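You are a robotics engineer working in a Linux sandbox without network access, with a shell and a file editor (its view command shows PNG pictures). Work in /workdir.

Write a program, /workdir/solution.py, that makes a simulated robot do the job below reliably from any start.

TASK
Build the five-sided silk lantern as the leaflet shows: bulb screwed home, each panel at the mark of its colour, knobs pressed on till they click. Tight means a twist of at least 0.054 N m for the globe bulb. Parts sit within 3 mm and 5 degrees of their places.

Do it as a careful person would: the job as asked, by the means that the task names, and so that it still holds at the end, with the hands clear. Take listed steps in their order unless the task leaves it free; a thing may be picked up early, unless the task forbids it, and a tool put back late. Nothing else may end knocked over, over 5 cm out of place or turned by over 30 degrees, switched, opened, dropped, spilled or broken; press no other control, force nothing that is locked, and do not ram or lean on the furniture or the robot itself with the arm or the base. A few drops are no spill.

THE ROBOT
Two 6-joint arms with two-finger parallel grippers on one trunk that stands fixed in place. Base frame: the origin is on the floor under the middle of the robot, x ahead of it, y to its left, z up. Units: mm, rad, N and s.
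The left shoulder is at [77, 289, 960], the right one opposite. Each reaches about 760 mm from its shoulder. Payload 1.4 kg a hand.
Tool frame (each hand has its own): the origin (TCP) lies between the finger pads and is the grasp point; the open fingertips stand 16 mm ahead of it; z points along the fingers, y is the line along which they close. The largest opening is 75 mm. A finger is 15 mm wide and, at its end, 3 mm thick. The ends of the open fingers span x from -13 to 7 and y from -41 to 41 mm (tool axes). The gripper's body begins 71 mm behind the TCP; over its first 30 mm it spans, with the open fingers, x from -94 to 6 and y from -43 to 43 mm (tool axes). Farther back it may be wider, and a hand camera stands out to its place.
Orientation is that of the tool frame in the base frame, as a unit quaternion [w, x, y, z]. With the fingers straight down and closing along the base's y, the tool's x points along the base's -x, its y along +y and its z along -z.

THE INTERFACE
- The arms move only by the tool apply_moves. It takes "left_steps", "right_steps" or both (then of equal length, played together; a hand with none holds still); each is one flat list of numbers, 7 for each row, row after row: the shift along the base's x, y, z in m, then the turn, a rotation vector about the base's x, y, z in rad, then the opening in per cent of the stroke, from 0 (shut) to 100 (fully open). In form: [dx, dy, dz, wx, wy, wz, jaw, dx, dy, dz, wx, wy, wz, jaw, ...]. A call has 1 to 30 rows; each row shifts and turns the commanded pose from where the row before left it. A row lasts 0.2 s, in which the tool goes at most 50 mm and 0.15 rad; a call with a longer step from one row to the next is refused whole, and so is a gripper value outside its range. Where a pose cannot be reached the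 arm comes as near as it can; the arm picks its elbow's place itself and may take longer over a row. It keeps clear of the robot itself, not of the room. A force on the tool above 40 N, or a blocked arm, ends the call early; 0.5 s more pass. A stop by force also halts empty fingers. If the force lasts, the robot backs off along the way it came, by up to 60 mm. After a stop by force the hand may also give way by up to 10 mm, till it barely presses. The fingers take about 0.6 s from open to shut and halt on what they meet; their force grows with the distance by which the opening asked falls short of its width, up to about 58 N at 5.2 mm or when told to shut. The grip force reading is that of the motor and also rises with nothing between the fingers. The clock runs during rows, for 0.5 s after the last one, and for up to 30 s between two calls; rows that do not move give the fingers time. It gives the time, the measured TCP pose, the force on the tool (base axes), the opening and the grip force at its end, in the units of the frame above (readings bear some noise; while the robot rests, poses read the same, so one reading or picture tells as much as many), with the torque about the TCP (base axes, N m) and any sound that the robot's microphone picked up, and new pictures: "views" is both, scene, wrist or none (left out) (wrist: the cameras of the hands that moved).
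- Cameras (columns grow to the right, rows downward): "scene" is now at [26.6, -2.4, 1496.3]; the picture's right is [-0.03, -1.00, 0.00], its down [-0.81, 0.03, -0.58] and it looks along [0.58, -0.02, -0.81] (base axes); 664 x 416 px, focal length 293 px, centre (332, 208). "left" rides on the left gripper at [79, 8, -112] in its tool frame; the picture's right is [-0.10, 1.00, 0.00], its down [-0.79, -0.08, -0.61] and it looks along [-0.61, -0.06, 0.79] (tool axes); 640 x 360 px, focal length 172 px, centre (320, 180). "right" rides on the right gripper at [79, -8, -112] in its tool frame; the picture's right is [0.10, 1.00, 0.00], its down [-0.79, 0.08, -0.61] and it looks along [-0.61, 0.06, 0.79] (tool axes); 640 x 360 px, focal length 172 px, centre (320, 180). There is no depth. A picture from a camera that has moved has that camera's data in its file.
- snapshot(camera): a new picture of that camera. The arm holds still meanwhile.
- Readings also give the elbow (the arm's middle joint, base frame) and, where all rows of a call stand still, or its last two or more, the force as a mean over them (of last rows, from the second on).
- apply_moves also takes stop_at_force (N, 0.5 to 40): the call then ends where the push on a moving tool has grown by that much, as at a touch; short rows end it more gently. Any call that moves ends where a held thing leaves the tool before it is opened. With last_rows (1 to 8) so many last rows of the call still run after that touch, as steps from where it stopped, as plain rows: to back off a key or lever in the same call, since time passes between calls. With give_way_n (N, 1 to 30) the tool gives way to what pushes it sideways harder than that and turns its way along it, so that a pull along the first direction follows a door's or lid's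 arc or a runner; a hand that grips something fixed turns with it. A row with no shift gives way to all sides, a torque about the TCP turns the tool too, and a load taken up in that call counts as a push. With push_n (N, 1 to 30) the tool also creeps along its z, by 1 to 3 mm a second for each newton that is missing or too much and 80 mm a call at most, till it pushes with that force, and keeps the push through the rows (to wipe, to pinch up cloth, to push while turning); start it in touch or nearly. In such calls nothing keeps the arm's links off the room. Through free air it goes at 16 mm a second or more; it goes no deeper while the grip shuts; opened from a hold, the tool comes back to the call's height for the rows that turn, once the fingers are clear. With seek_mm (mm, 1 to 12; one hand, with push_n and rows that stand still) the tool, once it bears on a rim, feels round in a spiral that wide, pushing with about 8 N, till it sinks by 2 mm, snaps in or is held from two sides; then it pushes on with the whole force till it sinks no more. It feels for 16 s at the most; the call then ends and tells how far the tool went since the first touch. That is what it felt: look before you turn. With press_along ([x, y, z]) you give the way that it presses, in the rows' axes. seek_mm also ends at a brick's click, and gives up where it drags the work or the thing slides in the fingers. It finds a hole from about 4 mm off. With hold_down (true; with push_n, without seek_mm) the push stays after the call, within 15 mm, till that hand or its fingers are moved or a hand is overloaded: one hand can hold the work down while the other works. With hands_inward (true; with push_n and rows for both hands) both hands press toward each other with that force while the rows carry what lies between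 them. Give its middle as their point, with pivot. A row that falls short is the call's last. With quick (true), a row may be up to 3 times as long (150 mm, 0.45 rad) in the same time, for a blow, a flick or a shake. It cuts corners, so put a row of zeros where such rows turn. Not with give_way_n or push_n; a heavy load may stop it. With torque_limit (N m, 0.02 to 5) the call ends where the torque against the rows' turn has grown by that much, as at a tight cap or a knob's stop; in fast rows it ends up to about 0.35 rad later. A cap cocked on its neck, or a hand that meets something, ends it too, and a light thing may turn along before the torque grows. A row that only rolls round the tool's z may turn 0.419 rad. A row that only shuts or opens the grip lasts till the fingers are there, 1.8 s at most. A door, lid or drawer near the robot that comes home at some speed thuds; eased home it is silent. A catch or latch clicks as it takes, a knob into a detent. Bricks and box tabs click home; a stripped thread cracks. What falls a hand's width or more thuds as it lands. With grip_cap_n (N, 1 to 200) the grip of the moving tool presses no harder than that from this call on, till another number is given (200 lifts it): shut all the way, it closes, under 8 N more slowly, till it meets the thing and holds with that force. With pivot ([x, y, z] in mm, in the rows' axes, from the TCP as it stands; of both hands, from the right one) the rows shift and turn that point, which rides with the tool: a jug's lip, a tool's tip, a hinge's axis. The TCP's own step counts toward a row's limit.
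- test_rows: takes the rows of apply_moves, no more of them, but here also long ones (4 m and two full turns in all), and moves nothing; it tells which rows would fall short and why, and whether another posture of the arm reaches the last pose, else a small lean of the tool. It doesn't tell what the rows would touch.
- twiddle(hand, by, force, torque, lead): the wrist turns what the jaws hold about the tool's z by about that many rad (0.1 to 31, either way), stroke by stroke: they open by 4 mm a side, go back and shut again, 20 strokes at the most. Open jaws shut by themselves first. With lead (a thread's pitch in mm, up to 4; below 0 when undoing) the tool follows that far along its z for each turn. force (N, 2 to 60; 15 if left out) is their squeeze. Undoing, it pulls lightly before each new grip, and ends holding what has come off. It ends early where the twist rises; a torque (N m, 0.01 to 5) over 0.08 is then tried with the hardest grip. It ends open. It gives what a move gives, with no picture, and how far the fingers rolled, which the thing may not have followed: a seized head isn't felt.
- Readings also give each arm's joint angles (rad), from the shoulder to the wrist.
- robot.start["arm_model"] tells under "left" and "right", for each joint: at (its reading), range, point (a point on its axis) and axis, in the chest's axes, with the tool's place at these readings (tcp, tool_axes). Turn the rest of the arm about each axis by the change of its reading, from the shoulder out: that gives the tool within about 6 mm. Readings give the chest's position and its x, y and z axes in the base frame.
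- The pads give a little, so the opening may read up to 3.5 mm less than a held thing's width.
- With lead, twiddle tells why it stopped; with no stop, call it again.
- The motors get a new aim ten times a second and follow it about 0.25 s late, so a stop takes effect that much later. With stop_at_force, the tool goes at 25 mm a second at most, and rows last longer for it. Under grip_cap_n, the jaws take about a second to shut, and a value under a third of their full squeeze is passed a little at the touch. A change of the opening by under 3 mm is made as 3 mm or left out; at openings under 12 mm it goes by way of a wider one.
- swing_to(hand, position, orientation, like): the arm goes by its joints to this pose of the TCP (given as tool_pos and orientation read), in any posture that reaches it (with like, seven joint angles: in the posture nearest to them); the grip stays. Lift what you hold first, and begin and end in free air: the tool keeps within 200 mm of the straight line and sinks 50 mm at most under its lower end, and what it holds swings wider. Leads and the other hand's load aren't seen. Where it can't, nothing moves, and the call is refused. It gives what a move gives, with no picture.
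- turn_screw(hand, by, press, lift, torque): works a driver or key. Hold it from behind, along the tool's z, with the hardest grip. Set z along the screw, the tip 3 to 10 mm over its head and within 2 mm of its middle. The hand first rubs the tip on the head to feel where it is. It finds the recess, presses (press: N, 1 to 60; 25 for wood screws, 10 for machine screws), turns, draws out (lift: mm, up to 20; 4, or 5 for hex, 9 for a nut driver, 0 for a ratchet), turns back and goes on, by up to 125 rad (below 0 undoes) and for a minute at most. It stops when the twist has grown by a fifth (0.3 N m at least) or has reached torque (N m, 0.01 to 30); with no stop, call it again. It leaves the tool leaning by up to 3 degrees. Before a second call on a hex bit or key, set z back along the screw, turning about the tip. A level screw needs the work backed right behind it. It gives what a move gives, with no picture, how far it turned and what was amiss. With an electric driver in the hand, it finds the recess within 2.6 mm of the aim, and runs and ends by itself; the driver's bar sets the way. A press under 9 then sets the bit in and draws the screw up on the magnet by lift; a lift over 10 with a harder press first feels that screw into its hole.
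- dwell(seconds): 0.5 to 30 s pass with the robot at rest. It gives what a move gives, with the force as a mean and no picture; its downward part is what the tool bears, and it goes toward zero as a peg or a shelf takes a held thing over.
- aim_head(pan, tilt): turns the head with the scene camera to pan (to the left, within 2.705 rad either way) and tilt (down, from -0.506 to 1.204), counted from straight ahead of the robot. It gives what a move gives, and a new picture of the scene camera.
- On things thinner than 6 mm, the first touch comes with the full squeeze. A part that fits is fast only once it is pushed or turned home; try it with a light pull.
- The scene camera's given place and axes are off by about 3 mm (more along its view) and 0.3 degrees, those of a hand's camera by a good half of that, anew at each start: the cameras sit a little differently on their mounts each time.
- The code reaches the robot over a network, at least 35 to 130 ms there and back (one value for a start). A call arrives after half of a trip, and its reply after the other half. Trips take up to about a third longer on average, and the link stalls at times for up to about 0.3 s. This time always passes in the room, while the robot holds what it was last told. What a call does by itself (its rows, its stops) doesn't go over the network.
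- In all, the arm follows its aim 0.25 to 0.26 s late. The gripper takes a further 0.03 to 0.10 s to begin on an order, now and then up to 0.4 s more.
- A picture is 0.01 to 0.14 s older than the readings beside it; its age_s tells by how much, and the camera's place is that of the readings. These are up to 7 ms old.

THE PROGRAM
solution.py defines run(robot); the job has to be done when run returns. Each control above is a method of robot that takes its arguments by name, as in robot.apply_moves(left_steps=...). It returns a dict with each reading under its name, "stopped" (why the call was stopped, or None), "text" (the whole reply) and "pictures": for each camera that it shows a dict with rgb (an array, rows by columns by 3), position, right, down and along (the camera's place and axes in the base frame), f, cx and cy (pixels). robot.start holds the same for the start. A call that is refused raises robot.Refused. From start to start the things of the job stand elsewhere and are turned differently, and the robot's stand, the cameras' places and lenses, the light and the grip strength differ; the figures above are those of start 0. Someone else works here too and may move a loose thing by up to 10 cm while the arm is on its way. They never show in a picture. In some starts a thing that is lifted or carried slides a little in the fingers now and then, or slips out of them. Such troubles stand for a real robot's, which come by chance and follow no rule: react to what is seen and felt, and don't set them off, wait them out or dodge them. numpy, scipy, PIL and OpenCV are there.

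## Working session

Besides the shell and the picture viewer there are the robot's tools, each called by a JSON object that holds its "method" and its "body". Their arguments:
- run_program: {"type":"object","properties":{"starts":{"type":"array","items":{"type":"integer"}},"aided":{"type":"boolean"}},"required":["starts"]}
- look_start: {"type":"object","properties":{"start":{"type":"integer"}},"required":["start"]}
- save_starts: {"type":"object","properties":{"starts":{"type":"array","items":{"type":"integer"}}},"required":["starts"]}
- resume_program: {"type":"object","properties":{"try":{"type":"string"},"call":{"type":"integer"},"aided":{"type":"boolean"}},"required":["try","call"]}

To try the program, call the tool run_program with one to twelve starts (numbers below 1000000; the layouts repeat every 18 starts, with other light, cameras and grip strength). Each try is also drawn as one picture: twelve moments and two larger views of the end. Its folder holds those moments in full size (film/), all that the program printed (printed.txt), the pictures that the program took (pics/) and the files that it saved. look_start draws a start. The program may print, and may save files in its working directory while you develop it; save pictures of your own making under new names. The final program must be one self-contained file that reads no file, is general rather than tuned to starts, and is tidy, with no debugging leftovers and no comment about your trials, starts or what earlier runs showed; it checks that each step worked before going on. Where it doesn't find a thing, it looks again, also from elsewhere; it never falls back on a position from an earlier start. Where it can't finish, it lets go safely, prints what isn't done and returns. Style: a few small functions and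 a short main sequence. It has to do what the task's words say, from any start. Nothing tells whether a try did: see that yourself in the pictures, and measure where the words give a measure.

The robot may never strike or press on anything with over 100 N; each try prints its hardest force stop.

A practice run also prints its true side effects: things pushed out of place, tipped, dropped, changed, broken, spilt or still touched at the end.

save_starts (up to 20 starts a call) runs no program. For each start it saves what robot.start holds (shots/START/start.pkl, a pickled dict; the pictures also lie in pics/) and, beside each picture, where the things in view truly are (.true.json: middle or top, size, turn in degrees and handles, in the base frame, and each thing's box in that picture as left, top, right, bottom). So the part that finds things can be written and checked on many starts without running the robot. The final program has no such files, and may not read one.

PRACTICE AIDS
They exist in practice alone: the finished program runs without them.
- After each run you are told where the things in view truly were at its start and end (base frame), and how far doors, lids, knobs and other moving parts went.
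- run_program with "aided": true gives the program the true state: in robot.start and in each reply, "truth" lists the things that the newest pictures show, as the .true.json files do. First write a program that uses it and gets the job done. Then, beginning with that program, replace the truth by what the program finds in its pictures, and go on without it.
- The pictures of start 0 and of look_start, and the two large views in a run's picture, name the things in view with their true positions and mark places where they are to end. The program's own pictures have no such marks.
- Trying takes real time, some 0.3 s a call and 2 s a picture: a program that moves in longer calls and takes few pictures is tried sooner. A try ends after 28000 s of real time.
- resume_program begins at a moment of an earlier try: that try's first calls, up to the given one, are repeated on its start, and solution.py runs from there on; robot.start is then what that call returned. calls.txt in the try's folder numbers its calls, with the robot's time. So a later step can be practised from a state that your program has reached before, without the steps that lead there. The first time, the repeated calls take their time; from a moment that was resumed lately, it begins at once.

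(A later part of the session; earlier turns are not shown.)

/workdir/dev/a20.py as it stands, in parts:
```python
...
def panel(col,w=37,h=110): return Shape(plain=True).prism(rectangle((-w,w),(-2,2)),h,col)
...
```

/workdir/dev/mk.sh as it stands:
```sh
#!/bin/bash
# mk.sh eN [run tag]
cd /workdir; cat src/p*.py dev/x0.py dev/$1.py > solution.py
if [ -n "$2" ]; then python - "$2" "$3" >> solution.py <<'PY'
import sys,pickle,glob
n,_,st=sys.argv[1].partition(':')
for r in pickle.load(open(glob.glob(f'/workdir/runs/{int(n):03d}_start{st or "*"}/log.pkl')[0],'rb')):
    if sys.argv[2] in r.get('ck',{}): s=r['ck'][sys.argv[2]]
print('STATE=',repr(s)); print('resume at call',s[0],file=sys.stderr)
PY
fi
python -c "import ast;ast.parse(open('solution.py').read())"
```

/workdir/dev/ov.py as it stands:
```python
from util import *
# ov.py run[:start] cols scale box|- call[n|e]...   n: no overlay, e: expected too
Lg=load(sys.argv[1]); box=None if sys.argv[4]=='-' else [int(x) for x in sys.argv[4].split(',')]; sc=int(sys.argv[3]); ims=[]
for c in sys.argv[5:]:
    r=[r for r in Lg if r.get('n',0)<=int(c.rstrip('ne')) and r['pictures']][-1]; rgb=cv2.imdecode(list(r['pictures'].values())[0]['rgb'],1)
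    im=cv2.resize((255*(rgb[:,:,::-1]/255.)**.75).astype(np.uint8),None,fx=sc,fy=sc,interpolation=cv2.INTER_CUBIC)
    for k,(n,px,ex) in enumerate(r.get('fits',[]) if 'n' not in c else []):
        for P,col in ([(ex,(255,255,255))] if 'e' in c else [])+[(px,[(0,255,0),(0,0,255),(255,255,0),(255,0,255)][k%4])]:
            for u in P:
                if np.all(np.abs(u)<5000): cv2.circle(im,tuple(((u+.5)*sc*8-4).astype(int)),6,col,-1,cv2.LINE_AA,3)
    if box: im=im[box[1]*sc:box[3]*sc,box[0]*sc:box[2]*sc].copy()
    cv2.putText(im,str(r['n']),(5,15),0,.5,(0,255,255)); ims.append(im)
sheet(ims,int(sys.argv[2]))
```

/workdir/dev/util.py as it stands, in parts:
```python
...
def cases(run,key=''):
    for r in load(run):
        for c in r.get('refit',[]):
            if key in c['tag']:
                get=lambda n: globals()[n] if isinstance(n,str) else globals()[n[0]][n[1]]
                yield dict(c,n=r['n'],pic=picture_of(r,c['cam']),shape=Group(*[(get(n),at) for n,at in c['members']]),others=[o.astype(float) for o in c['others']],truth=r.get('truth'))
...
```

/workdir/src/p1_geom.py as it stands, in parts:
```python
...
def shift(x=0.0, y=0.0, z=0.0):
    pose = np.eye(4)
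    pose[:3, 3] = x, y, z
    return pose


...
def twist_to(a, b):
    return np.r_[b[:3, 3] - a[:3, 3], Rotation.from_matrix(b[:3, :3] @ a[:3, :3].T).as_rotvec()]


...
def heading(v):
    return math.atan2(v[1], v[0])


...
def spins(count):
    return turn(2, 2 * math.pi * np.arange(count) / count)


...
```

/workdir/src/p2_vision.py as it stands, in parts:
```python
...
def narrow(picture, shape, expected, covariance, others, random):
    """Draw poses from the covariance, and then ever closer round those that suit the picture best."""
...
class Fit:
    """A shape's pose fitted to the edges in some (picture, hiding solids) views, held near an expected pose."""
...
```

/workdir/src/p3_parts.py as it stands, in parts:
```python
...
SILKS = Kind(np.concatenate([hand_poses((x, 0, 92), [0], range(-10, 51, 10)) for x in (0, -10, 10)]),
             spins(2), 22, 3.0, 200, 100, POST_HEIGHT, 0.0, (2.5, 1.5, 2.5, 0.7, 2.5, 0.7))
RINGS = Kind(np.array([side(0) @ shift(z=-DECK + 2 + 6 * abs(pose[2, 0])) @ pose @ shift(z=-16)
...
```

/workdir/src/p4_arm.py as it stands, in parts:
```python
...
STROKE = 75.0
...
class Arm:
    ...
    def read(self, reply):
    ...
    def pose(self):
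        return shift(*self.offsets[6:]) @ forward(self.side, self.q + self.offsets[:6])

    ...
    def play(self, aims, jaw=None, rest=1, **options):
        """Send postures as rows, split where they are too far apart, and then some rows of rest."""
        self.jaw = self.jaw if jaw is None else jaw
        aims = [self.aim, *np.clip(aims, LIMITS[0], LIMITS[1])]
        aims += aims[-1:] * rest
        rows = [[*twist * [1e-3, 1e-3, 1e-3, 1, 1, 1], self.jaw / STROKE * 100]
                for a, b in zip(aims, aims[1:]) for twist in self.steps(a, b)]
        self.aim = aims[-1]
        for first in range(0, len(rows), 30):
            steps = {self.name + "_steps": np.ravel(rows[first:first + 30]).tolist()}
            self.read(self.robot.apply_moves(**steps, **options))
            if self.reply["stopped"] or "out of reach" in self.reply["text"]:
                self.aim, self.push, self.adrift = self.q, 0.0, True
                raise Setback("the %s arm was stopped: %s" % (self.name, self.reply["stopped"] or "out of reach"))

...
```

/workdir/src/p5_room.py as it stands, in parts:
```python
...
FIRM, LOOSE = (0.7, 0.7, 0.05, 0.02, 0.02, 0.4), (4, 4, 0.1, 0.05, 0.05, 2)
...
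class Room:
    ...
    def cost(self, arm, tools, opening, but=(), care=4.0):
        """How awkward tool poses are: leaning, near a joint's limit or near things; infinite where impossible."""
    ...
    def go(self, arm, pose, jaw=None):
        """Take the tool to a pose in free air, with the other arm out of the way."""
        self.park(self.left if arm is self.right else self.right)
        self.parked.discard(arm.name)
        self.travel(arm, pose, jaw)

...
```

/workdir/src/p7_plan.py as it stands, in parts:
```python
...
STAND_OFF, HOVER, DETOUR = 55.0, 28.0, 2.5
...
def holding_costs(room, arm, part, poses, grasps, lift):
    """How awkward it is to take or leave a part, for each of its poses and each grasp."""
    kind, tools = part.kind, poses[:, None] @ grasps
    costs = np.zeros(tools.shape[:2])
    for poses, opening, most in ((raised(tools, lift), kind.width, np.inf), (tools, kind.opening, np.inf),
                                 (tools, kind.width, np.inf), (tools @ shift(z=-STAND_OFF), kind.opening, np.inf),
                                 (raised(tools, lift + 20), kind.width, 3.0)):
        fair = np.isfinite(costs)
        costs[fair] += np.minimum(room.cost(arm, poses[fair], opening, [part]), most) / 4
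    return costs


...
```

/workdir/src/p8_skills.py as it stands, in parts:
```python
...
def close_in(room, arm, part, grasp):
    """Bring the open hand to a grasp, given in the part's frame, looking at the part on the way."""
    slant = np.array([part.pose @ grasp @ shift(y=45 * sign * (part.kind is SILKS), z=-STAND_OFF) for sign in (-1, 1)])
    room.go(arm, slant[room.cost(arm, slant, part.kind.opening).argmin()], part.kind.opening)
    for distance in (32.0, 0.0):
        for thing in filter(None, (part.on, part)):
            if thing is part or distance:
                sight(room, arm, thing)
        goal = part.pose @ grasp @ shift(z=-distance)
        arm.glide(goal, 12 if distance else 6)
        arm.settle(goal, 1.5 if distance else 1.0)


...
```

```bash
cd /workdir; grep -v "settle\|glide\|bear \| dip" runs/031_start2/say.txt | cut -c1-200 | tail -150
```

```text
5 [('base', np.float32(0.53)), ('ring', np.float32(0.83)), ('panel rack', np.float32(0.18)), ('post rack', np.float32(0.3)), ('bulb', np.float32(0.72)), ('holder', np.float32(0.25)), ('knob', np.float
5 CHECKPOINT survey
7     l see base 315/0.93 [-8.5 -1.8 1.8 -1.5 2.4 1.3] 
10     r see base 324/0.95 [-10.5 -10.3 -2.3 -0.4 2.7 0.6] 
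10    truth
11 CHECKPOINT s0
11 ['red', 'yellow', 'green', 'purple', 'blue'] ['panel', 'panel', 'panel', 'panel', 'panel']
11 TAKE base right cost 0.0 lean 0 0 [387.5 -172.5 740.0]
13     r see base 262/0.89 [-0.6 0.6 0.0 -0.2 0.2 0.0] 
17     r see base 253/0.88 [-0.1 0.7 0.1 0.0 0.0 0.1] 
20   gripped 32.4 [-0.6 0.0 -0.7 -0.0 -0.1 -0.0] F [0.3 0.3 2.7]
27     r see base 46/0.15 [-1.9 2.5 0.9 0.1 0.0 0.3] BAD
27 SETBACK the base is not where it was ['slide_base', 'sight']
31 TAKE base right cost 0.0 lean 0 0 [368.9 -162.3 740.2]
33     r see base 289/0.94 [1.5 1.3 -0.3 0.2 -0.3 -0.2] 
37     r see base 272/0.93 [-0.9 0.7 -0.4 -0.0 0.1 0.2] 
39   gripped 31.8 [0.3 -0.0 0.4 0.0 -0.3 -0.0] F [0.7 0.1 3.9]
46     r see base 265/0.89 [0.4 1.0 0.5 0.0 -0.1 6.7] 
46    truth base [10.1 0.0 30.0] y-90 t0;
47 CHECKPOINT s1
47 TAKE bulb left cost 0.9 lean 42 30 [462.2 281.0 745.5]
50     l see bulb 37/0.97 [-6.4 -2.8 1.3 -0.1 0.1 -4.4] 
55     l see bulb 33/0.87 [0.8 -1.0 -0.2 -0.0 -0.0 0.4] 
59   gripped 39.4 [-0.3 -0.0 1.0 0.0 -0.2 0.0] F [-0.2 -0.0 1.0]
61     l held bulb 26/0.63 [1.4 0.1 0.8 -0.0 0.4 -0.0] 
63     l held bulb 33/0.80 [-1.4 -0.4 2.5 0.2 -0.5 -0.0] 
63     l see base 245/0.90 [-1.1 -1.2 -1.2 0.3 0.5 2.3] 
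65     l held bulb 33/0.80 [-0.1 -0.1 0.1 0.0 -0.0 -0.0] 
65     l see base 254/0.93 [-2.1 -2.0 0.2 0.0 -0.3 -0.3] 
80     l see base 303/0.89 [0.2 0.8 1.2 -0.1 0.0 -0.2] 
80     l see bulb 39/0.95 [-0.1 0.1 0.6 -0.1 -0.2 -0.0] 
80    truth bulb [-0.1 0.6 84.0] y179 t0;
81 CHECKPOINT s2
84     r see base 356/0.95 [-2.2 -2.3 0.5 -0.1 0.4 -1.1] 
155     r see bulb 41/1.00 [2.3 1.2 -0.0 0.0 -0.1 -0.1] 
155    truth bulb [-0.1 0.4 78.0] y-180 t0;
156 CHECKPOINT s3
156 TAKE post right cost 0.6 lean 20 20 [514.7 -345.0 758.4]
158     r see post rack 251/0.80 [-3.1 -2.3 -0.3 -0.3 0.8 -1.0] 
158     r see post 64/0.83 [0.5 0.5 0.0 0.3 -0.3 0.1] 
160     r see post 62/0.83 [-0.6 0.1 0.0 -0.2 0.2 -0.1] 
162   gripped 21.6 [0.9 -0.0 0.6 0.0 0.3 0.0] F [0.0 -0.5 2.8]
164     r held post 88/0.76 [-0.5 0.6 0.0 -0.1 -0.1 0.1] 
166     r held post 103/0.72 [0.2 0.1 0.2 -0.0 0.1 0.0] 
166     r see base 258/0.87 [2.4 1.6 -0.7 0.7 -0.9 1.0] 
168     r held post 103/0.73 [0.1 0.0 -0.1 0.1 0.6 0.1] 
168     r see base 236/0.83 [-0.4 2.3 0.3 0.1 -0.1 0.2] 
177     r see base 343/0.83 [-0.5 0.4 0.3 0.1 0.1 -0.0] 
177     r see post 91/0.75 [-0.1 -0.2 -0.4 -0.2 -0.2 -0.1] 
177    truth post [-58.3 41.8 92.0] y144 t0;
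178 CHECKPOINT s4
178 TAKE post right cost 0.4 lean 20 20 [516.1 -391.4 758.3]
180     r see post rack 319/0.78 [-3.0 -1.8 -1.0 -0.2 0.3 -0.4] 
180     r see post 87/0.76 [0.0 -0.4 -0.0 -1.0 -0.3 -0.1] 
183     r see post 87/0.77 [-0.1 -0.3 -0.4 -0.2 0.0 -0.2] 
187   gripped 21.6 [-0.2 0.0 -1.5 0.0 -0.1 -0.0] F [-0.3 0.3 1.3]
189     r held post 102/0.71 [-2.0 -0.2 -0.1 0.2 -0.8 -0.1] 
191     r held post 98/0.70 [0.3 0.7 0.0 -0.2 0.9 0.4] 
191     r see base 268/0.83 [-2.2 1.1 0.6 0.1 0.3 -0.2] 
193     r held post 98/0.70 [-0.1 0.0 0.1 0.1 0.1 0.1] 
193     r see base 259/0.85 [0.0 -0.4 -0.3 -0.1 0.1 -0.1] 
202     r see base 415/0.80 [0.7 -0.2 -0.3 0.0 -0.1 0.0] 
202     r see post 85/0.70 [-0.1 0.5 -0.6 0.1 0.2 0.1] 
202    truth post [-58.3 41.8 92.0] y144 t0; post [21.5 68.6 92.0] y73 t0;
203 CHECKPOINT s5
203 TAKE post right cost 0.5 lean 20 20 [515.3 -436.9 758.3]
205     r see post rack 493/0.86 [-1.9 -1.0 1.1 -0.4 0.1 0.2] 
205     r see post 91/0.91 [-0.2 -0.6 0.0 -0.3 0.2 0.3] 
208     r see post 86/0.86 [0.2 -0.8 -0.2 0.2 -0.1 0.3] 
211   gripped 21.6 [-0.1 -0.0 -0.4 -0.0 -0.0 -0.0] F [-1.1 -0.4 1.8]
213     r held post 94/0.73 [-0.0 0.0 -0.3 0.2 -0.1 -0.2] 
215     r held post 93/0.72 [0.2 0.2 -0.4 -0.2 -0.8 -0.2] 
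215     r see base 318/0.80 [-0.3 4.4 -0.5 1.0 -0.1 -0.1] 
217     r held post 84/0.65 [0.2 -0.0 -0.2 -0.1 -0.2 -0.2] 
217     r see base 281/0.82 [-0.5 -0.2 -0.6 -0.0 0.0 -0.1] 
228     r see base 449/0.85 [1.3 0.1 0.3 -0.1 -0.2 0.1] 
228     r see post 90/0.84 [0.0 0.0 -0.4 -0.3 -0.7 0.0] 
228    truth post [-58.3 41.8 92.0] y144 t0; post [21.5 68.6 92.0] y73 t0; post [-58.1 -42.2 92.0] y-145 t0;
229 CHECKPOINT s6
229 TAKE post right cost 0.3 lean 20 20 [513.1 -482.0 758.4]
231     r see post rack 212/0.74 [-2.7 1.8 -0.6 0.1 0.6 0.4] 
231     r see post 81/0.71 [-0.5 -1.1 -0.1 -0.9 0.3 -0.2] 
235     r see post 80/0.71 [-0.3 -1.6 1.2 0.2 -0.2 -0.4] 
238   gripped 21.6 [1.0 0.0 -0.8 0.0 0.3 -0.0] F [-1.7 1.0 0.6]
240     r held post 109/0.76 [2.1 -0.5 2.5 0.3 0.3 -0.3] 
242     r held post 99/0.70 [-0.7 0.4 0.6 -0.1 -0.2 0.0] 
242     r see base 454/0.78 [0.8 1.9 -0.7 -0.1 0.3 0.1] 
244     r held post 99/0.70 [-0.4 0.1 0.3 -0.0 -0.1 0.0] 
244     r see base 434/0.78 [-0.1 -0.4 -0.2 -0.1 0.0 -0.1] 
256     r see base 612/0.81 [0.1 0.2 0.3 0.0 -0.0 0.0] 
256     r see post 90/0.74 [0.5 -0.4 -0.6 -0.1 -0.2 -0.1] 
256    truth post [-58.3 41.8 92.0] y144 t0; post [21.5 68.6 92.0] y73 t0; post [-58.1 -42.2 92.0] y-145 t0; post [71.6 1.6 92.0] y2 t0;
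257 CHECKPOINT s7
257 TAKE post right cost 0.3 lean 20 20 [513.9 -527.5 758.5]
259     r see post rack 422/0.95 [-0.6 -2.1 1.2 -0.7 -0.4 -0.1] 
259     r see post 79/0.91 [0.9 0.1 -0.1 0.0 -0.3 0.0] 
262     r see post 74/0.85 [-0.1 -1.4 0.4 0.0 -0.1 -0.0] 
266   gripped 21.6 [-0.3 0.0 -1.1 -0.0 -0.1 -0.0] F [-2.8 1.4 0.6]
268     r held post 91/0.78 [1.1 -0.1 0.1 0.2 0.3 -0.2] 
270     r held post 79/0.69 [-0.2 0.6 0.9 -0.2 -0.2 0.2] 
270     r see base 534/0.87 [-5.4 1.4 -2.9 0.5 0.6 -0.4] 
272     r held post 80/0.70 [0.0 0.0 0.2 -0.0 0.3 0.0] 
272     r see base 482/0.87 [-0.1 -0.3 -0.2 0.0 0.0 -0.1] 
287     r see base 648/0.84 [1.2 -0.1 0.6 0.0 -0.2 0.0] 
287     r see post 81/0.87 [0.3 0.5 -0.6 0.1 -0.1 -0.0] 
287    truth post [-58.3 41.8 92.0] y144 t0; post [21.5 68.6 92.0] y73 t0; post [-58.1 -42.2 92.0] y-145 t0; post [71.6 1.6 92.0] y2 t0; post [22.9 -67.8 92.0] y-72 t0;
288 CHECKPOINT s8
290     r see panel rack 236/0.64 [-5.0 -3.2 0.2 -0.1 0.3 -0.4] 
290     r see panel 63/0.77 [-3.9 2.0 -0.0 2.6 0.0 -0.0] 
290     r see panel 31/0.46 [-6.5 -0.2 -0.1 -3.0 -0.1 -1.7] BAD
290     r see panel 54/0.81 [-1.6 -1.2 -0.3 1.3 0.1 -2.0] 
290     r see panel 44/0.77 [0.5 -1.0 -0.1 1.7 0.1 -1.2] 
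290     r see panel 33/0.80 [1.5 -0.5 0.1 -3.2 0.1 0.4] 
290    truth
291 CHECKPOINT s9
291 ['red', 'yellow', 'green', 'purple', 'blue'] ['yellow panel', 'blue panel', 'green panel', 'red panel', 'purple panel']
291 TAKE yellow panel right cost 0.7 lean 10 10 [375.6 -382.6 746.3]
293     r see panel rack 260/0.73 [0.6 1.7 1.1 -0.2 0.1 0.2] 
293     r see yellow panel 48/0.86 [0.6 0.3 -0.1 -0.7 0.0 -0.7] 
299     r see yellow panel 25/0.33 [1.8 -3.1 0.7 0.7 -0.3 -0.1] BAD
299 SETBACK the yellow panel is not where it was ['set_panel', 'build_in', 'bring', 'take', 'close_in', 'sight']
301 TAKE yellow panel right cost 0.7 lean 10 10 [376.9 -380.5 746.3]
303     r see panel rack 245/0.69 [0.1 -8.9 1.0 -0.1 0.1 0.3] 
303     r see yellow panel 53/0.79 [-0.4 1.4 -0.3 3.0 0.1 -0.7] 
309     r see yellow panel 23/0.72 [1.6 -7.0 0.4 1.0 -0.4 -0.1] 
315 SETBACK the fingers missed the yellow panel ['set_panel', 'build_in', 'bring', 'take']
317 SETBACK no grasp takes the yellow panel to its place ['set_panel', 'build_in', 'bring', 'next_move']
319 SETBACK no grasp takes the yellow panel to its place ['persist', 'set_panel', 'build_in', 'bring', 'next_move']
```

```bash
cd /workdir; sed -n '/^291 CHECK/,$p' runs/031_start2/say.txt | cut -c1-200; cd dev; python ov.py 31:2 2 1 - 290 293 299 303 309
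```

```text
291 CHECKPOINT s9
291 ['red', 'yellow', 'green', 'purple', 'blue'] ['yellow panel', 'blue panel', 'green panel', 'red panel', 'purple panel']
291 TAKE yellow panel right cost 0.7 lean 10 10 [375.6 -382.6 746.3]
293     r see panel rack 260/0.73 [0.6 1.7 1.1 -0.2 0.1 0.2] 
293     r see yellow panel 48/0.86 [0.6 0.3 -0.1 -0.7 0.0 -0.7] 
299     r see yellow panel 25/0.33 [1.8 -3.1 0.7 0.7 -0.3 -0.1] BAD
299 SETBACK the yellow panel is not where it was ['set_panel', 'build_in', 'bring', 'take', 'close_in', 'sight']
301 TAKE yellow panel right cost 0.7 lean 10 10 [376.9 -380.5 746.3]
303     r see panel rack 245/0.69 [0.1 -8.9 1.0 -0.1 0.1 0.3] 
303     r see yellow panel 53/0.79 [-0.4 1.4 -0.3 3.0 0.1 -0.7] 
309     r see yellow panel 23/0.72 [1.6 -7.0 0.4 1.0 -0.4 -0.1] 
315 SETBACK the fingers missed the yellow panel ['set_panel', 'build_in', 'bring', 'take']
317 SETBACK no grasp takes the yellow panel to its place ['set_panel', 'build_in', 'bring', 'next_move']
319 SETBACK no grasp takes the yellow panel to its place ['persist', 'set_panel', 'build_in', 'bring', 'next_move']
```

View /workdir/tmp/a.png

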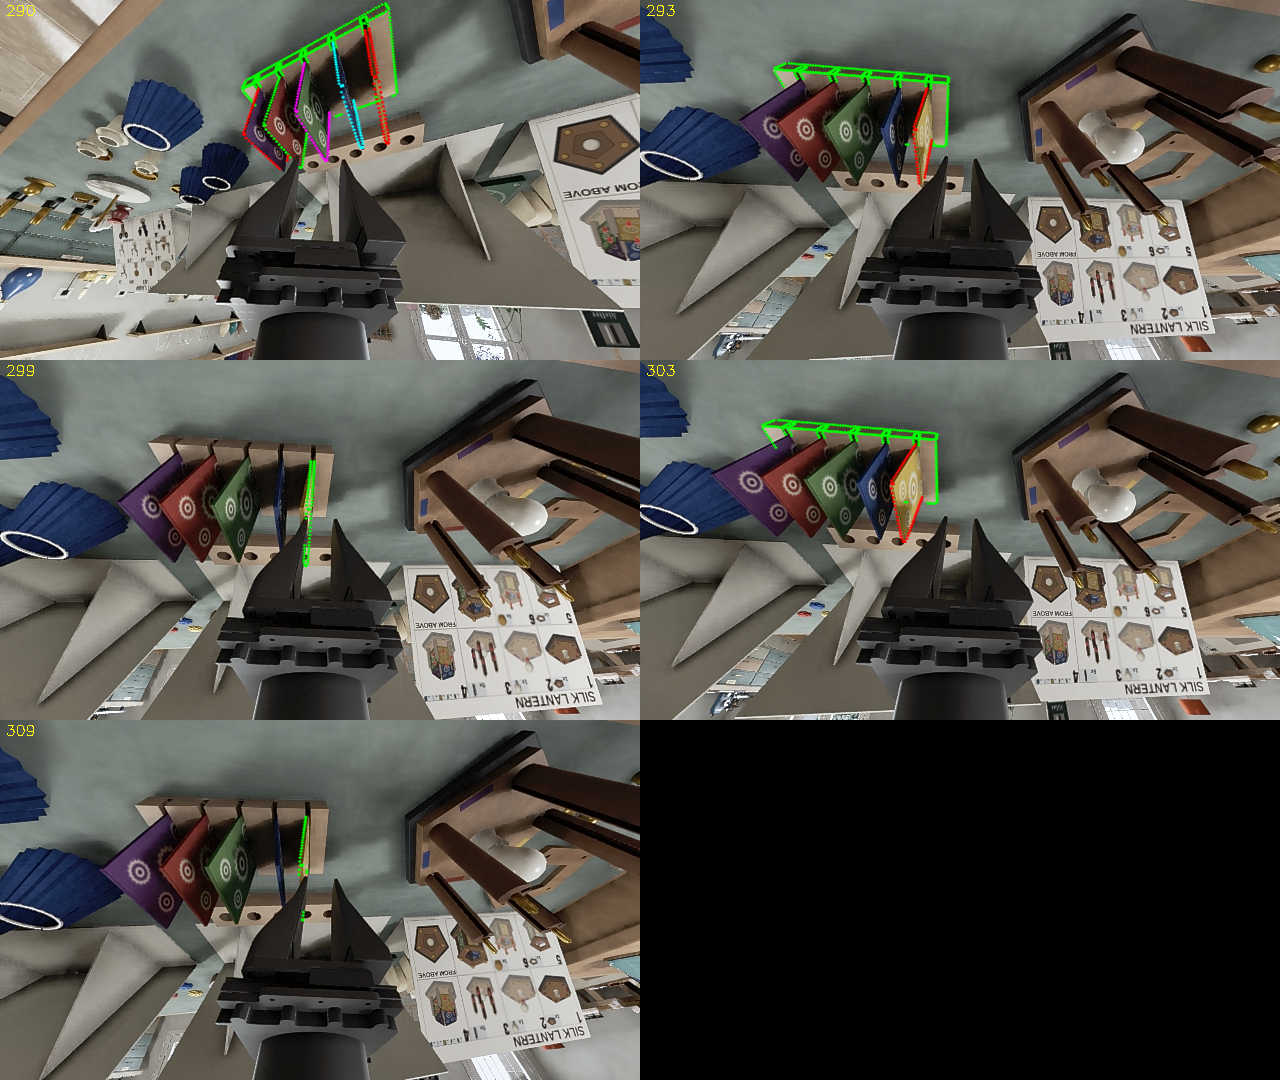

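```bash
cd /workdir; python - <<'E'
import re
def sub(f,a,b):
    s=open(f).read(); assert s.count(a)==1,(f,a,s.count(a)); open(f,'w').write(s.replace(a,b))
sub('src/p8_skills.py','''    slant = np.array([part.pose @ grasp @ shift(y=45 * sign * (part.kind is SILKS), z=-STAND_OFF) for sign in (-1, 1)])
    room.go(arm, slant[room.cost(arm, slant, part.kind.opening).argmin()], part.kind.opening)
    for distance in (32.0, 0.0):''','''    slant = np.array([part.pose @ grasp @ shift(y=35 * sign * (part.kind is SILKS), z=-STAND_OFF) for sign in (-1, 1)])
    room.go(arm, slant[room.cost(arm, slant, part.kind.opening).argmin()], part.kind.opening)
    for distance in (48.0 if part.kind is SILKS else 32.0, 0.0):''')
sub('src/p7_plan.py','''    costs = np.zeros(tools.shape[:2])
    for poses, opening, most''','''    costs = np.zeros(tools.shape[:2])
    yielding = [panel for panel in room.panels if kind is SILKS and not panel.seated]
    for poses, opening, most''')
sub('src/p7_plan.py','opening, [part]), most)','opening, [part, *yielding]), most)')
sub('src/p4_arm.py','self.jaw = self.jaw if jaw is None else jaw\n        aims','self.jaw = min(self.jaw if jaw is None else jaw, STROKE)\n        aims')
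sub('src/p3_parts.py','spins(2), 22, 3.0','spins(2), 20, 3.0')
E
cat > dev/ed.py <<'E'
def sub(f,a,b):
    import glob
    f=glob.glob('/workdir/src/%s*'%f)[0] if '/' not in f else f
    s=open(f).read(); assert s.count(a)==1,(f,a,s.count(a)); open(f,'w').write(s.replace(a,b))
E
cd dev; python ov.py 31:1 2 1 - 282e 288e
```

```text
(no output)
```

View /workdir/tmp/a.png

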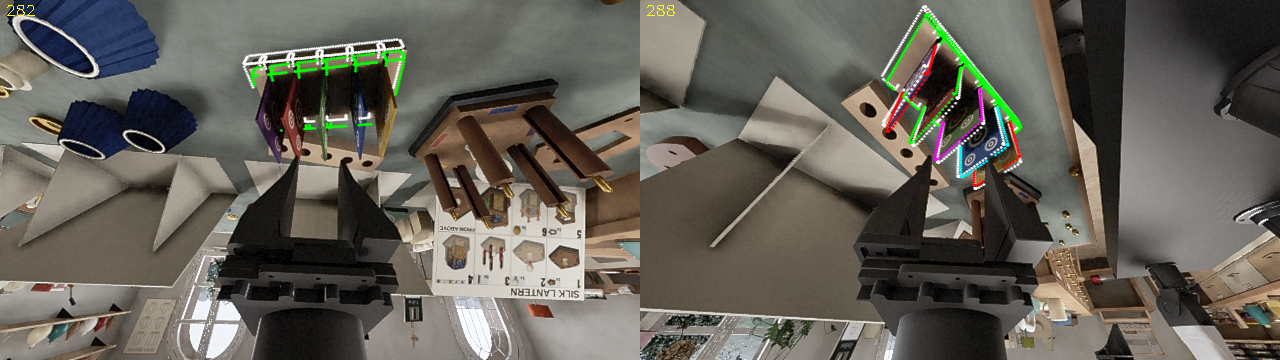

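```bash
cd /workdir/dev; python ov.py 31:1 2 3 220,20,430,180 282n 282e
```

```text
(no output)
```

View /workdir/tmp/a.png

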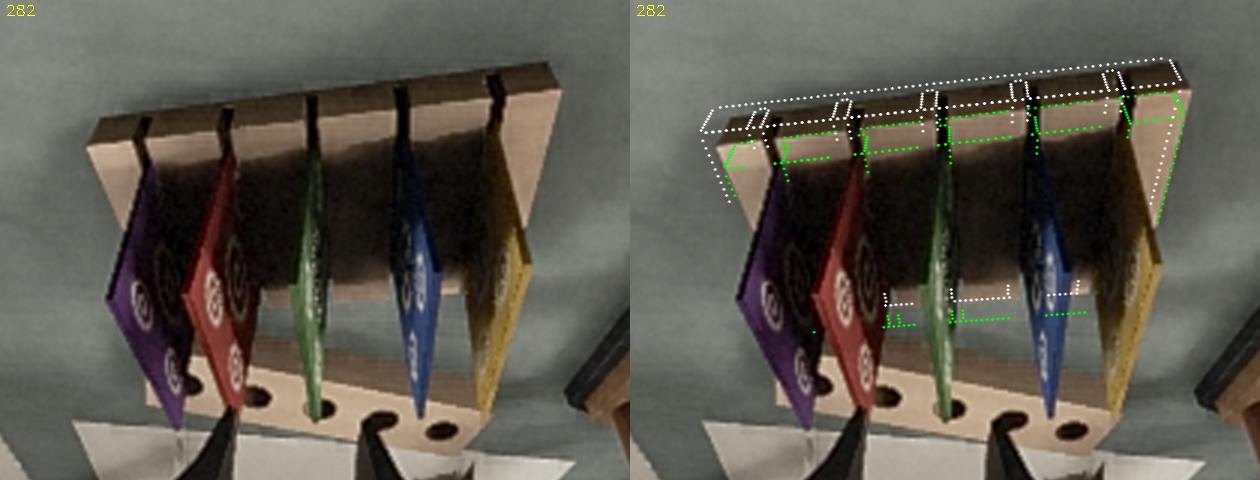

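```bash
cd /workdir/dev; cat > a50.py <<'E'
from util import *
for run in sys.argv[2:]:
  for c in cases(run,sys.argv[1]):
    t=time.time(); f0=Fit([(c['pic'],c['others'])],c['shape'],c['E'],c['cov'],reaches=(8,6,4,3,2,1.5)); t0=time.time()-t
    rnd=np.random.default_rng(0); fs=[Fit([(c['pic'],c['others'])],c['shape'],c['E'],c['cov'],narrow(c['pic'],c['shape'],c['E'],c['cov'],c['others'],rnd)) for _ in range(4)]
    print(run,c['n'],c['tag'],'%.2f'%c['share'],'| plain %.2f'%f0.share,(twist_to(c['E'],f0.pose)[:3]).round(1),'%.2fs'%t0,'|',*['%.2f %s'%(f.share,twist_to(c['E'],f.pose)[:3].round(1)) for f in fs])
E
OMP_NUM_THREADS=1 python a50.py 'panel rack' 31:1 31:2; OMP_NUM_THREADS=1 python a50.py 'see base' 31:2 | head -8; python ov.py 31:2 2 1 - 17e 27e
```

```text
31:1 282 r see panel rack 0.43 | plain 0.63 [ 1.9  6.1 -0.4] 0.05s | 0.42 [11.6  7.5  1.5] 0.42 [11.6  7.5  1.4] 0.43 [11.6  7.5  1.5] 0.41 [11.6  7.5  1.3]
31:1 288 r see panel rack 0.68 | plain 0.68 [ 0.3  6.7 -2.1] 0.04s | 0.68 [ 0.3  6.7 -2.1] 0.68 [ 0.3  6.7 -2.1] 0.68 [ 0.3  6.7 -2.1] 0.67 [ 0.3  6.7 -2.1]
31:2 290 r see panel rack 0.64 | plain 0.63 [-5.  -3.2  0. ] 0.04s | 0.64 [-5.  -3.2  0.2] 0.64 [-5.  -3.2  0.1] 0.64 [-5.  -3.2 -0. ] 0.64 [-5.  -3.2  0.1]
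31:2 293 r see panel rack 0.73 | plain 0.72 [0.6 1.7 1.1] 0.05s | 0.73 [0.6 1.7 1.1] 0.72 [0.6 1.7 1.1] 0.72 [0.6 1.7 1.2] 0.73 [0.6 1.7 1. ]
31:2 303 r see panel rack 0.69 | plain 0.68 [ 0.  -8.9  1.2] 0.04s | 0.69 [ 0.1 -8.9  1. ] 0.68 [ 0.1 -8.9  1. ] 0.68 [ 0.  -8.9  1.2] 0.67 [ 0.1 -8.9  0.9]
31:2 7 l see base 0.93 | plain 0.93 [-8.5 -1.8  1.8] 0.04s | 0.93 [-8.5 -1.8  1.8] 0.93 [-8.5 -1.8  1.8] 0.93 [-8.5 -1.8  1.8] 0.93 [-8.5 -1.8  1.8]
31:2 10 r see base 0.95 | plain 0.30 [-2.7 -4.7  9.3] 0.04s | 0.95 [-10.5 -10.3  -2.3] 0.95 [-10.5 -10.3  -2.3] 0.95 [-10.5 -10.3  -2.3] 0.95 [-10.5 -10.3  -2.3]
31:2 13 r see base 0.89 | plain 0.88 [-0.6  0.6  0.1] 0.04s | 0.89 [-0.6  0.6  0. ] 0.88 [-0.6  0.6  0.1] 0.89 [-0.6  0.6  0. ] 0.88 [-0.6  0.6  0.1]
31:2 17 r see base 0.88 | plain 0.88 [-0.1  0.7  0.1] 0.04s | 0.88 [-0.1  0.7  0.1] 0.88 [-0.1  0.7  0.1] 0.88 [-0.1  0.7  0.1] 0.88 [-0.1  0.7  0.1]
31:2 27 r see base 0.15 | plain 0.16 [-2.7  2.   1.9] 0.04s | 0.14 [-7.8 -4.7 -4.7] 0.14 [-1.9  2.5  1. ] 0.15 [-1.9  2.5  0.9] 0.13 [-1.4  2.   2.3]
31:2 33 r see base 0.94 | plain 0.94 [ 1.5  1.3 -0.3] 0.04s | 0.94 [ 1.5  1.3 -0.3] 0.94 [ 1.5  1.3 -0.3] 0.94 [ 1.5  1.3 -0.3] 0.94 [ 1.5  1.3 -0.3]
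31:2 37 r see base 0.93 | plain 0.93 [-0.9  0.7 -0.4] 0.04s | 0.93 [-0.9  0.7 -0.4] 0.93 [-0.9  0.7 -0.4] 0.93 [-0.9  0.7 -0.4] 0.93 [-0.9  0.7 -0.4]
31:2 46 r see base 0.89 | plain 0.89 [0.4 1.  0.5] 0.04s | 0.89 [0.4 1.  0.5] 0.89 [0.4 1.  0.5] 0.89 [0.4 1.  0.5] 0.89 [0.4 1.  0.5]
```

View /workdir/tmp/a.png

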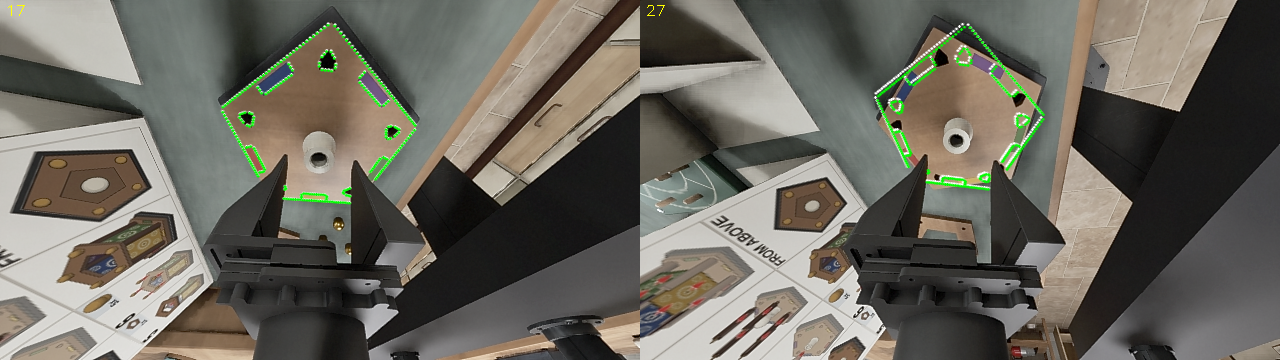

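```bash
cd /workdir/dev; python - <<'E'
from ed import sub
sub('p2','''    """The best of some fits that start from different searches."""
    random, fits = np.random.default_rng(0), []
    while len(fits) < tries and''','''    """The best of some fits that start from the expected pose and from different searches."""
    random, fits = np.random.default_rng(0), [Fit([(picture, others)], shape, expected, covariance, reaches=(8, 6, 4, 3, 2, 1.5))]
    while len(fits) <= tries and''')
sub('p9',"heading(base.pose[:3, 0])), LOOSE","heading(base.pose[:3, 0])), (*LOOSE[:5], 12)")
sub('p9',"range(yaw - 40, yaw + 41, 10))","yaw + np.array([-50, -40, -30, 30, 40, 50]))")
E
cd ..; dev/mk.sh e17
```

```text
(no output)
```

{"method": "run_program", "body": {"starts": [1,2,3,6], "aided": true}}

```text
start 1: the program ran to its end; ended at 624 s after 377 calls; force stops 0; side effects: none; picture: runs/032_start1/film.png
truly, at the start (base frame, mm): lantern base middle [378.0, -112.0, 770.0], turned 84.0 degrees; grooved post middle [456.0, -280.0, 816.0], turned 172.0 degrees; blue silk panel middle [306.0, -347.0, 801.0], turned 12.0 degrees; grooved post middle [449.0, -324.0, 816.0], turned 172.0 degrees; red silk panel middle [322.0, -422.0, 801.0], turned 12.0 degrees; grooved post middle [442.0, -369.0, 816.0], turned 172.0 degrees; yellow silk panel middle [299.0, -316.0, 801.0], turned 12.0 degrees; grooved post middle [436.0, -413.0, 816.0], turned 172.0 degrees; green silk panel middle [314.0, -387.0, 801.0], turned 12.0 degrees; grooved post middle [429.0, -458.0, 816.0], turned 172.0 degrees; purple silk panel middle [329.0, -453.0, 801.0], turned 12.0 degrees; five-sided crown ring middle [386.0, 137.0, 745.0], turned -102.0 degrees; globe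 bulb middle [391.0, 316.0, 756.0], turned 115.0 degrees; brass ball knob middle [189.0, -122.0, 750.0], turned -76.0 degrees; brass ball knob middle [241.0, 152.0, 750.0], turned -52.0 degrees; brass ball knob middle [236.0, 61.0, 750.0], turned -118.0 degrees
truly, at the end (base frame, mm): lantern base middle [362.0, -109.0, 770.0], turned 72.0 degrees; grooved post middle [440.0, -89.0, 832.0], turned 18.0 degrees; blue silk panel middle [306.0, -347.0, 801.0], turned 13.0 degrees; grooved post middle [372.0, -40.0, 832.0], turned 91.0 degrees; red silk panel middle [323.0, -422.0, 801.0], turned 13.0 degrees; grooved post middle [414.0, -170.0, 832.0], turned -54.0 degrees; yellow silk panel middle [427.0, -129.0, 829.0], turned 72.0 degrees; grooved post middle [303.0, -90.0, 832.0], turned 161.0 degrees; green silk panel middle [315.0, -387.0, 801.0], turned 13.0 degrees; grooved post middle [330.0, -171.0, 832.0], turned -126.0 degrees; purple silk panel middle [329.0, -452.0, 801.0], turned 13.0 degrees; five-sided crown ring middle [386.0, 137.0, 745.0], turned -102.0 degrees; globe bulb middle [372.0, -112.0, 818.0], turned 79.0 degrees; brass ball knob middle [189.0, -122.0, 750.0], turned -76.0 degrees; brass ball knob middle [241.0, 152.0, 750.0], turned -52.0 degrees; brass ball knob middle [236.0, 61.0, 750.0], turned -118.0 degrees
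131   [apply_moves] stopped in row 5 (right hand): the held thing left the tool; the commanded pose is now the measured one stopped in row 5 (right hand): the held thing left the tool; the commanded pose is now the measured one
Trying again, as the right arm was stopped: stopped in row 5 (right hand): the held thing left the tool; the commanded pose is now the measured one
Trying again, as the blue panel is not where it was
Trying again, as the blue panel is not where it was
Trying again, as the blue panel is not where it was
377 SETBACK the blue panel is not where it was ['persist', 'set_panel', 'build_in', 'bring', 'take', 'close_in', 'sight']

start 2: the program ran to its end; ended at 839 s after 467 calls; force stops 0; side effects: ln panel0 is still touched; picture: runs/032_start2/film.png
truly, at the start (base frame, mm): lantern base middle [385.0, -187.0, 770.0], turned -173.0 degrees; grooved post middle [513.0, -349.0, 816.0], turned 180.0 degrees; blue silk panel middle [376.0, -417.0, 801.0], turned 1.0 degrees; grooved post middle [513.0, -394.0, 816.0], turned 180.0 degrees; red silk panel middle [377.0, -494.0, 801.0], turned 1.0 degrees; grooved post middle [512.0, -439.0, 816.0], turned 180.0 degrees; yellow silk panel middle [375.0, -386.0, 801.0], turned 1.0 degrees; grooved post middle [512.0, -484.0, 816.0], turned 180.0 degrees; green silk panel middle [376.0, -458.0, 801.0], turned 1.0 degrees; grooved post middle [512.0, -529.0, 816.0], turned 180.0 degrees; purple silk panel middle [378.0, -525.0, 801.0], turned 1.0 degrees; five-sided crown ring middle [462.0, 75.0, 745.0], turned -90.0 degrees; globe bulb middle [445.0, 250.0, 756.0], turned 75.0 degrees; brass ball knob middle [333.0, 23.0, 750.0], turned 107.0 degrees; brass ball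 knob middle [319.0, -32.0, 750.0], turned -75.0 degrees; brass ball knob middle [276.0, 38.0, 750.0], turned -139.0 degrees
truly, at the end (base frame, mm): lantern base middle [368.0, -177.0, 770.0], turned -178.0 degrees; grooved post middle [408.0, -108.0, 832.0], turned 56.0 degrees; blue silk panel middle [395.0, -228.0, 900.0], turned 38.0 degrees; grooved post middle [437.0, -187.0, 832.0], turned -16.0 degrees; red silk panel middle [377.0, -494.0, 801.0], turned 1.0 degrees; grooved post middle [323.0, -111.0, 832.0], turned 128.0 degrees; yellow silk panel middle [365.0, -109.0, 829.0], turned 2.0 degrees; grooved post middle [367.0, -237.0, 832.0], turned -88.0 degrees; green silk panel middle [377.0, -458.0, 801.0], turned 1.0 degrees; grooved post middle [300.0, -192.0, 832.0], turned -160.0 degrees; purple silk panel middle [378.0, -525.0, 801.0], turned 1.0 degrees; five-sided crown ring middle [462.0, 75.0, 745.0], turned -90.0 degrees; globe bulb middle [368.0, -167.0, 818.0], turned 153.0 degrees; brass ball knob middle [333.0, 23.0, 750.0], turned 107.0 degrees; brass ball knob middle [319.0, -32.0, 750.0], turned -75.0 degrees; brass ball knob middle [276.0, 38.0, 750.0], turned -139.0 degrees
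Trying again, as the yellow panel is not where it was
Trying again, as the blue panel does not go home
Trying again, as the blue panel does not go home
Trying again, as the blue panel does not go home
467 SETBACK no grasp takes the blue panel to its place ['persist', 'set_panel', 'build_in', 'bring', 'next_move']

start 3: the program ran to its end; ended at 103 s after 43 calls; force stops 0; side effects: none; picture: runs/032_start3/film.png
truly, at the start (base frame, mm): lantern base middle [353.0, -152.0, 770.0], turned -94.0 degrees; grooved post middle [447.0, -340.0, 816.0], turned -179.0 degrees; blue silk panel middle [310.0, -343.0, 801.0], turned 10.0 degrees; grooved post middle [448.0, -385.0, 816.0], turned -179.0 degrees; red silk panel middle [323.0, -419.0, 801.0], turned 10.0 degrees; grooved post middle [448.0, -430.0, 816.0], turned -179.0 degrees; yellow silk panel middle [304.0, -312.0, 801.0], turned 10.0 degrees; grooved post middle [449.0, -475.0, 816.0], turned -179.0 degrees; green silk panel middle [317.0, -383.0, 801.0], turned 10.0 degrees; grooved post middle [450.0, -520.0, 816.0], turned -179.0 degrees; purple silk panel middle [329.0, -450.0, 801.0], turned 10.0 degrees; five-sided crown ring middle [414.0, 128.0, 745.0], turned -86.0 degrees; globe bulb middle [302.0, 276.0, 756.0], turned -57.0 degrees; brass ball knob middle [260.0, 10.0, 750.0], turned -53.0 degrees; brass ball knob middle [210.0, 63.0, 750.0], turned -30.0 degrees; brass ball knob middle [271.0, 195.0, 750.0], turned -84.0 degrees
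truly, at the end (base frame, mm): lantern base middle [353.0, -148.0, 770.0], turned -88.0 degrees; grooved post middle [447.0, -340.0, 816.0], turned -179.0 degrees; blue silk panel middle [310.0, -343.0, 801.0], turned 10.0 degrees; grooved post middle [448.0, -385.0, 816.0], turned -179.0 degrees; red silk panel middle [323.0, -419.0, 801.0], turned 10.0 degrees; grooved post middle [448.0, -430.0, 816.0], turned -179.0 degrees; yellow silk panel middle [304.0, -312.0, 801.0], turned 10.0 degrees; grooved post middle [449.0, -475.0, 816.0], turned -179.0 degrees; green silk panel middle [317.0, -383.0, 801.0], turned 10.0 degrees; grooved post middle [450.0, -520.0, 816.0], turned -179.0 degrees; purple silk panel middle [329.0, -450.0, 801.0], turned 10.0 degrees; five-sided crown ring middle [414.0, 128.0, 745.0], turned -86.0 degrees; globe bulb middle [302.0, 276.0, 756.0], turned -57.0 degrees; brass ball knob middle [260.0, 10.0, 750.0], turned -53.0 degrees; brass ball knob middle [210.0, 63.0, 750.0], turned -30.0 degrees; brass ball knob middle [271.0, 195.0, 750.0], turned -84.0 degrees
31   [apply_moves]  left hand out of reach, approached as far as the arm can: row 15 (row 15: the arm would meet the robot's body; short by 7.0 mm and 0.105 rad)
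Trying again, as the left arm was stopped: out of reach
35   [apply_moves]  left hand out of reach, approached as far as the arm can: row 2 (row 2: the arm would meet the robot's body; short by 5.0 mm and 0.052 rad)
Trying again, as the left arm was stopped: out of reach
39   [apply_moves]  left hand out of reach, approached as far as the arm can: row 1 (row 1: the arm would meet the robot's body; short by 11.0 mm and 0.052 rad)
Trying again, as the left arm was stopped: out of reach
43   [apply_moves]  left hand out of reach, approached as far as the arm can: row 2 (row 2: the arm would meet the robot's body; short by 24.0 mm and 0.105 rad)
43 SETBACK the left arm was stopped: out of reach ['persist', 'set_bulb', 'build_in', 'bring', 'take', 'close_in', 'go', 'travel', 'follow', 'follow', 'play']

start 6: the program ran to its end; ended at 647 s after 399 calls; force stops 0; side effects: none; picture: runs/032_start6/film.png
truly, at the start (base frame, mm): lantern base middle [321.0, -136.0, 770.0], turned 111.0 degrees; grooved post middle [449.0, -342.0, 816.0], turned 172.0 degrees; blue silk panel middle [309.0, -394.0, 801.0], turned -7.0 degrees; grooved post middle [442.0, -386.0, 816.0], turned 172.0 degrees; red silk panel middle [300.0, -470.0, 801.0], turned -7.0 degrees; grooved post middle [436.0, -431.0, 816.0], turned 172.0 degrees; yellow silk panel middle [313.0, -362.0, 801.0], turned -7.0 degrees; grooved post middle [430.0, -476.0, 816.0], turned 172.0 degrees; green silk panel middle [304.0, -434.0, 801.0], turned -7.0 degrees; grooved post middle [424.0, -520.0, 816.0], turned 172.0 degrees; purple silk panel middle [297.0, -501.0, 801.0], turned -7.0 degrees; five-sided crown ring middle [420.0, 119.0, 745.0], turned -88.0 degrees; globe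 bulb middle [292.0, 283.0, 757.0], turned 178.0 degrees; brass ball knob middle [221.0, 34.0, 750.0], turned 27.0 degrees; brass ball knob middle [264.0, 59.0, 750.0], turned -60.0 degrees; brass ball knob middle [206.0, 137.0, 750.0], turned 35.0 degrees
truly, at the end (base frame, mm): lantern base middle [320.0, -134.0, 770.0], turned 105.0 degrees; grooved post middle [375.0, -74.0, 832.0], turned 51.0 degrees; blue silk panel middle [310.0, -393.0, 801.0], turned -7.0 degrees; grooved post middle [398.0, -157.0, 832.0], turned -21.0 degrees; red silk panel middle [300.0, -470.0, 801.0], turned -7.0 degrees; grooved post middle [291.0, -71.0, 832.0], turned 122.0 degrees; yellow silk panel middle [387.0, -116.0, 829.0], turned 105.0 degrees; grooved post middle [327.0, -203.0, 832.0], turned -94.0 degrees; green silk panel middle [305.0, -434.0, 801.0], turned -7.0 degrees; grooved post middle [261.0, -150.0, 832.0], turned -165.0 degrees; purple silk panel middle [297.0, -500.0, 801.0], turned -7.0 degrees; five-sided crown ring middle [420.0, 119.0, 745.0], turned -88.0 degrees; globe bulb middle [330.0, -131.0, 818.0], turned 111.0 degrees; brass ball knob middle [221.0, 34.0, 750.0], turned 27.0 degrees; brass ball knob middle [264.0, 59.0, 750.0], turned -60.0 degrees; brass ball knob middle [206.0, 137.0, 750.0], turned 35.0 degrees
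Trying again, as no way for the right arm
Trying again, as the yellow panel is not where it was
Trying again, as the blue panel is not where it was
Trying again, as the blue panel is not where it was
Trying again, as the blue panel is not where it was
399 SETBACK the blue panel is not where it was ['persist', 'set_panel', 'build_in', 'bring', 'take', 'close_in', 'sight']
```

```bash
cd /workdir; sed -n '/CHECKPOINT s8/,$p' runs/032_start1/say.txt | cut -c1-170
```

```text
298 CHECKPOINT s8
300     r see panel rack 127/0.88 [-5.2 5.0 1.5 -0.0 -0.0 0.1] 
300     r see panel 25/0.53 [1.9 -0.8 -0.2 3.8 0.7 1.0] 
300     r see panel 27/0.47 [1.5 3.2 -0.3 -1.0 -0.1 2.4] BAD
300     r see panel 28/0.51 [1.3 1.8 -0.1 2.8 0.6 1.6] 
300     r see panel 50/0.75 [0.6 1.5 -0.1 3.5 0.9 -0.3] 
300     r see panel 44/0.66 [-1.8 -4.1 -0.4 -1.6 -0.4 4.2] 
300    truth
301 CHECKPOINT s9
301 ['green', 'purple', 'blue', 'red', 'yellow'] ['yellow panel', 'blue panel', 'green panel', 'red panel', 'purple panel']
301 TAKE yellow panel right cost 0.5 lean 20 20 [293.8 -319.1 746.8]
303     r see panel rack 220/0.63 [4.1 -0.5 -1.4 -0.1 0.6 -0.3] 
303     r see yellow panel 24/0.51 [0.3 3.2 0.2 0.6 0.3 -0.8] 
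305     r see yellow panel 45/0.68 [-4.0 -2.3 -1.7 -1.0 0.3 0.4] 
311   gripped 3.0 [-1.3 0.0 -4.1 0.0 0.0 0.0] F [0.1 0.6 1.5]
313     r held yellow panel 48/0.52 [-2.8 0.4 1.5 -0.6 -1.0 -0.6] 
315     r held yellow panel 70/0.74 [0.1 0.1 0.1 0.0 0.1 -0.1] 
315     r see base 684/0.76 [6.4 2.9 4.6 0.6 -0.8 -1.0] 
316    glide [-1.9 2.4 114.5 0.5 0.6 0.7] F [2.1 -0.7 0.9] o 3.0
317     r held yellow panel 53/0.67 [0.3 0.0 0.1 -0.0 0.2 -0.0] 
317     r see base 693/0.80 [-0.6 0.2 0.5 0.0 0.0 0.2] 
320    settle [-0.2 -0.5 115.1 0.1 -0.1 -0.3] F [1.1 -2.2 1.7] o 3.0
321    dip [-1.4 0.2 111.6 0.5 0.4 -0.3] F [-0.1 -0.1 0.9] o 3.0
322    dip [-1.5 0.4 108.4 0.8 0.6 -0.3] F [-0.0 -0.2 2.4] o 3.0
323    dip [-5.9 -0.8 119.9 -0.3 0.4 -0.1] F [0.9 -2.1 1.1] o 3.0
330    settle [0.3 -1.9 120.6 -0.6 -0.5 0.0] F [0.5 0.1 -0.2] o 3.0
331    dip [-1.2 -0.1 111.2 0.5 0.5 0.0] F [0.5 -0.2 0.1] o 3.0
332    dip [-1.8 0.3 106.3 1.1 1.0 0.0] F [-0.9 -0.1 0.7] o 3.0
333    glide [-2.7 1.3 71.8 0.6 0.6 -0.1] F [1.4 -1.1 0.1] o 3.0
334    glide [-1.9 0.0 42.6 -0.1 0.1 -0.1] F [0.4 -0.4 0.8] o 3.0
335    glide [-1.7 0.9 12.6 0.1 0.2 0.0] F [-0.5 -0.4 1.4] o 3.0
336    glide [-1.8 0.9 1.1 0.1 0.2 0.0] F [-0.6 0.5 4.5] o 3.0
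337    bear [-2.4 1.0 0.8 0.1 0.4 -0.0] F [-0.6 -0.1 7.9] o 3.0
338    bear [-1.8 0.9 1.0 0.1 0.3 0.0] F [-0.5 0.3 6.8] o 3.0
341     r see base 613/0.78 [0.7 0.8 -0.3 0.0 -0.1 -0.2] 
341     r see yellow panel 22/0.79 [-0.1 0.1 -0.0 -0.1 -0.2 0.2] 
341    truth yellow [-57.9 -1.1 89.0] y-90 t0;
342 CHECKPOINT s10
342 TAKE blue panel right cost 0.8 lean 30 30 [307.2 -355.0 747.0]
344     r see panel rack 244/0.62 [-1.9 1.1 -3.1 -0.1 0.6 1.0] 
344     r see blue panel 35/0.52 [-3.9 0.3 -0.1 -1.3 -0.2 0.2] 
348     r see blue panel 27/0.39 [-0.8 0.5 -0.7 0.2 0.2 -0.0] BAD
348 SETBACK the blue panel is not where it was ['set_panel', 'build_in', 'bring', 'take', 'close_in', 'sight']
350 TAKE blue panel right cost 0.8 lean 30 30 [306.3 -355.8 746.9]
352     r see panel rack 246/0.64 [0.5 -1.5 0.1 -0.3 0.3 -0.1] 
352     r see blue panel 33/0.67 [4.1 1.6 0.0 -0.2 -0.0 1.5] 
358     r see blue panel 27/0.39 [1.7 0.6 0.9 -0.5 -0.3 0.3] BAD
358 SETBACK the blue panel is not where it was ['set_panel', 'build_in', 'bring', 'take', 'close_in', 'sight']
360 TAKE blue panel right cost 0.9 lean 30 30 [311.4 -355.2 746.9]
362     r see panel rack 255/0.66 [-1.9 -0.5 -0.1 -0.1 0.4 -0.6] 
362     r see blue panel 31/0.58 [-0.4 0.1 -0.1 -0.1 -0.0 1.0] 
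368     r see blue panel 28/0.41 [2.4 0.4 1.4 -0.3 -0.3 0.1] BAD
368 SETBACK the blue panel is not where it was ['set_panel', 'build_in', 'bring', 'take', 'close_in', 'sight']
370 TAKE blue panel right cost 0.9 lean 30 30 [311.3 -355.1 746.9]
372     r see panel rack 260/0.67 [0.1 0.7 0.1 0.1 0.2 0.1] 
372     r see blue panel 38/0.72 [1.9 1.9 0.0 0.6 0.2 -0.7] 
377     r see blue panel 25/0.38 [-6.3 -0.3 -3.5 -0.2 0.6 -0.3] BAD
377 SETBACK the blue panel is not where it was ['persist', 'set_panel', 'build_in', 'bring', 'take', 'close_in', 'sight']
```

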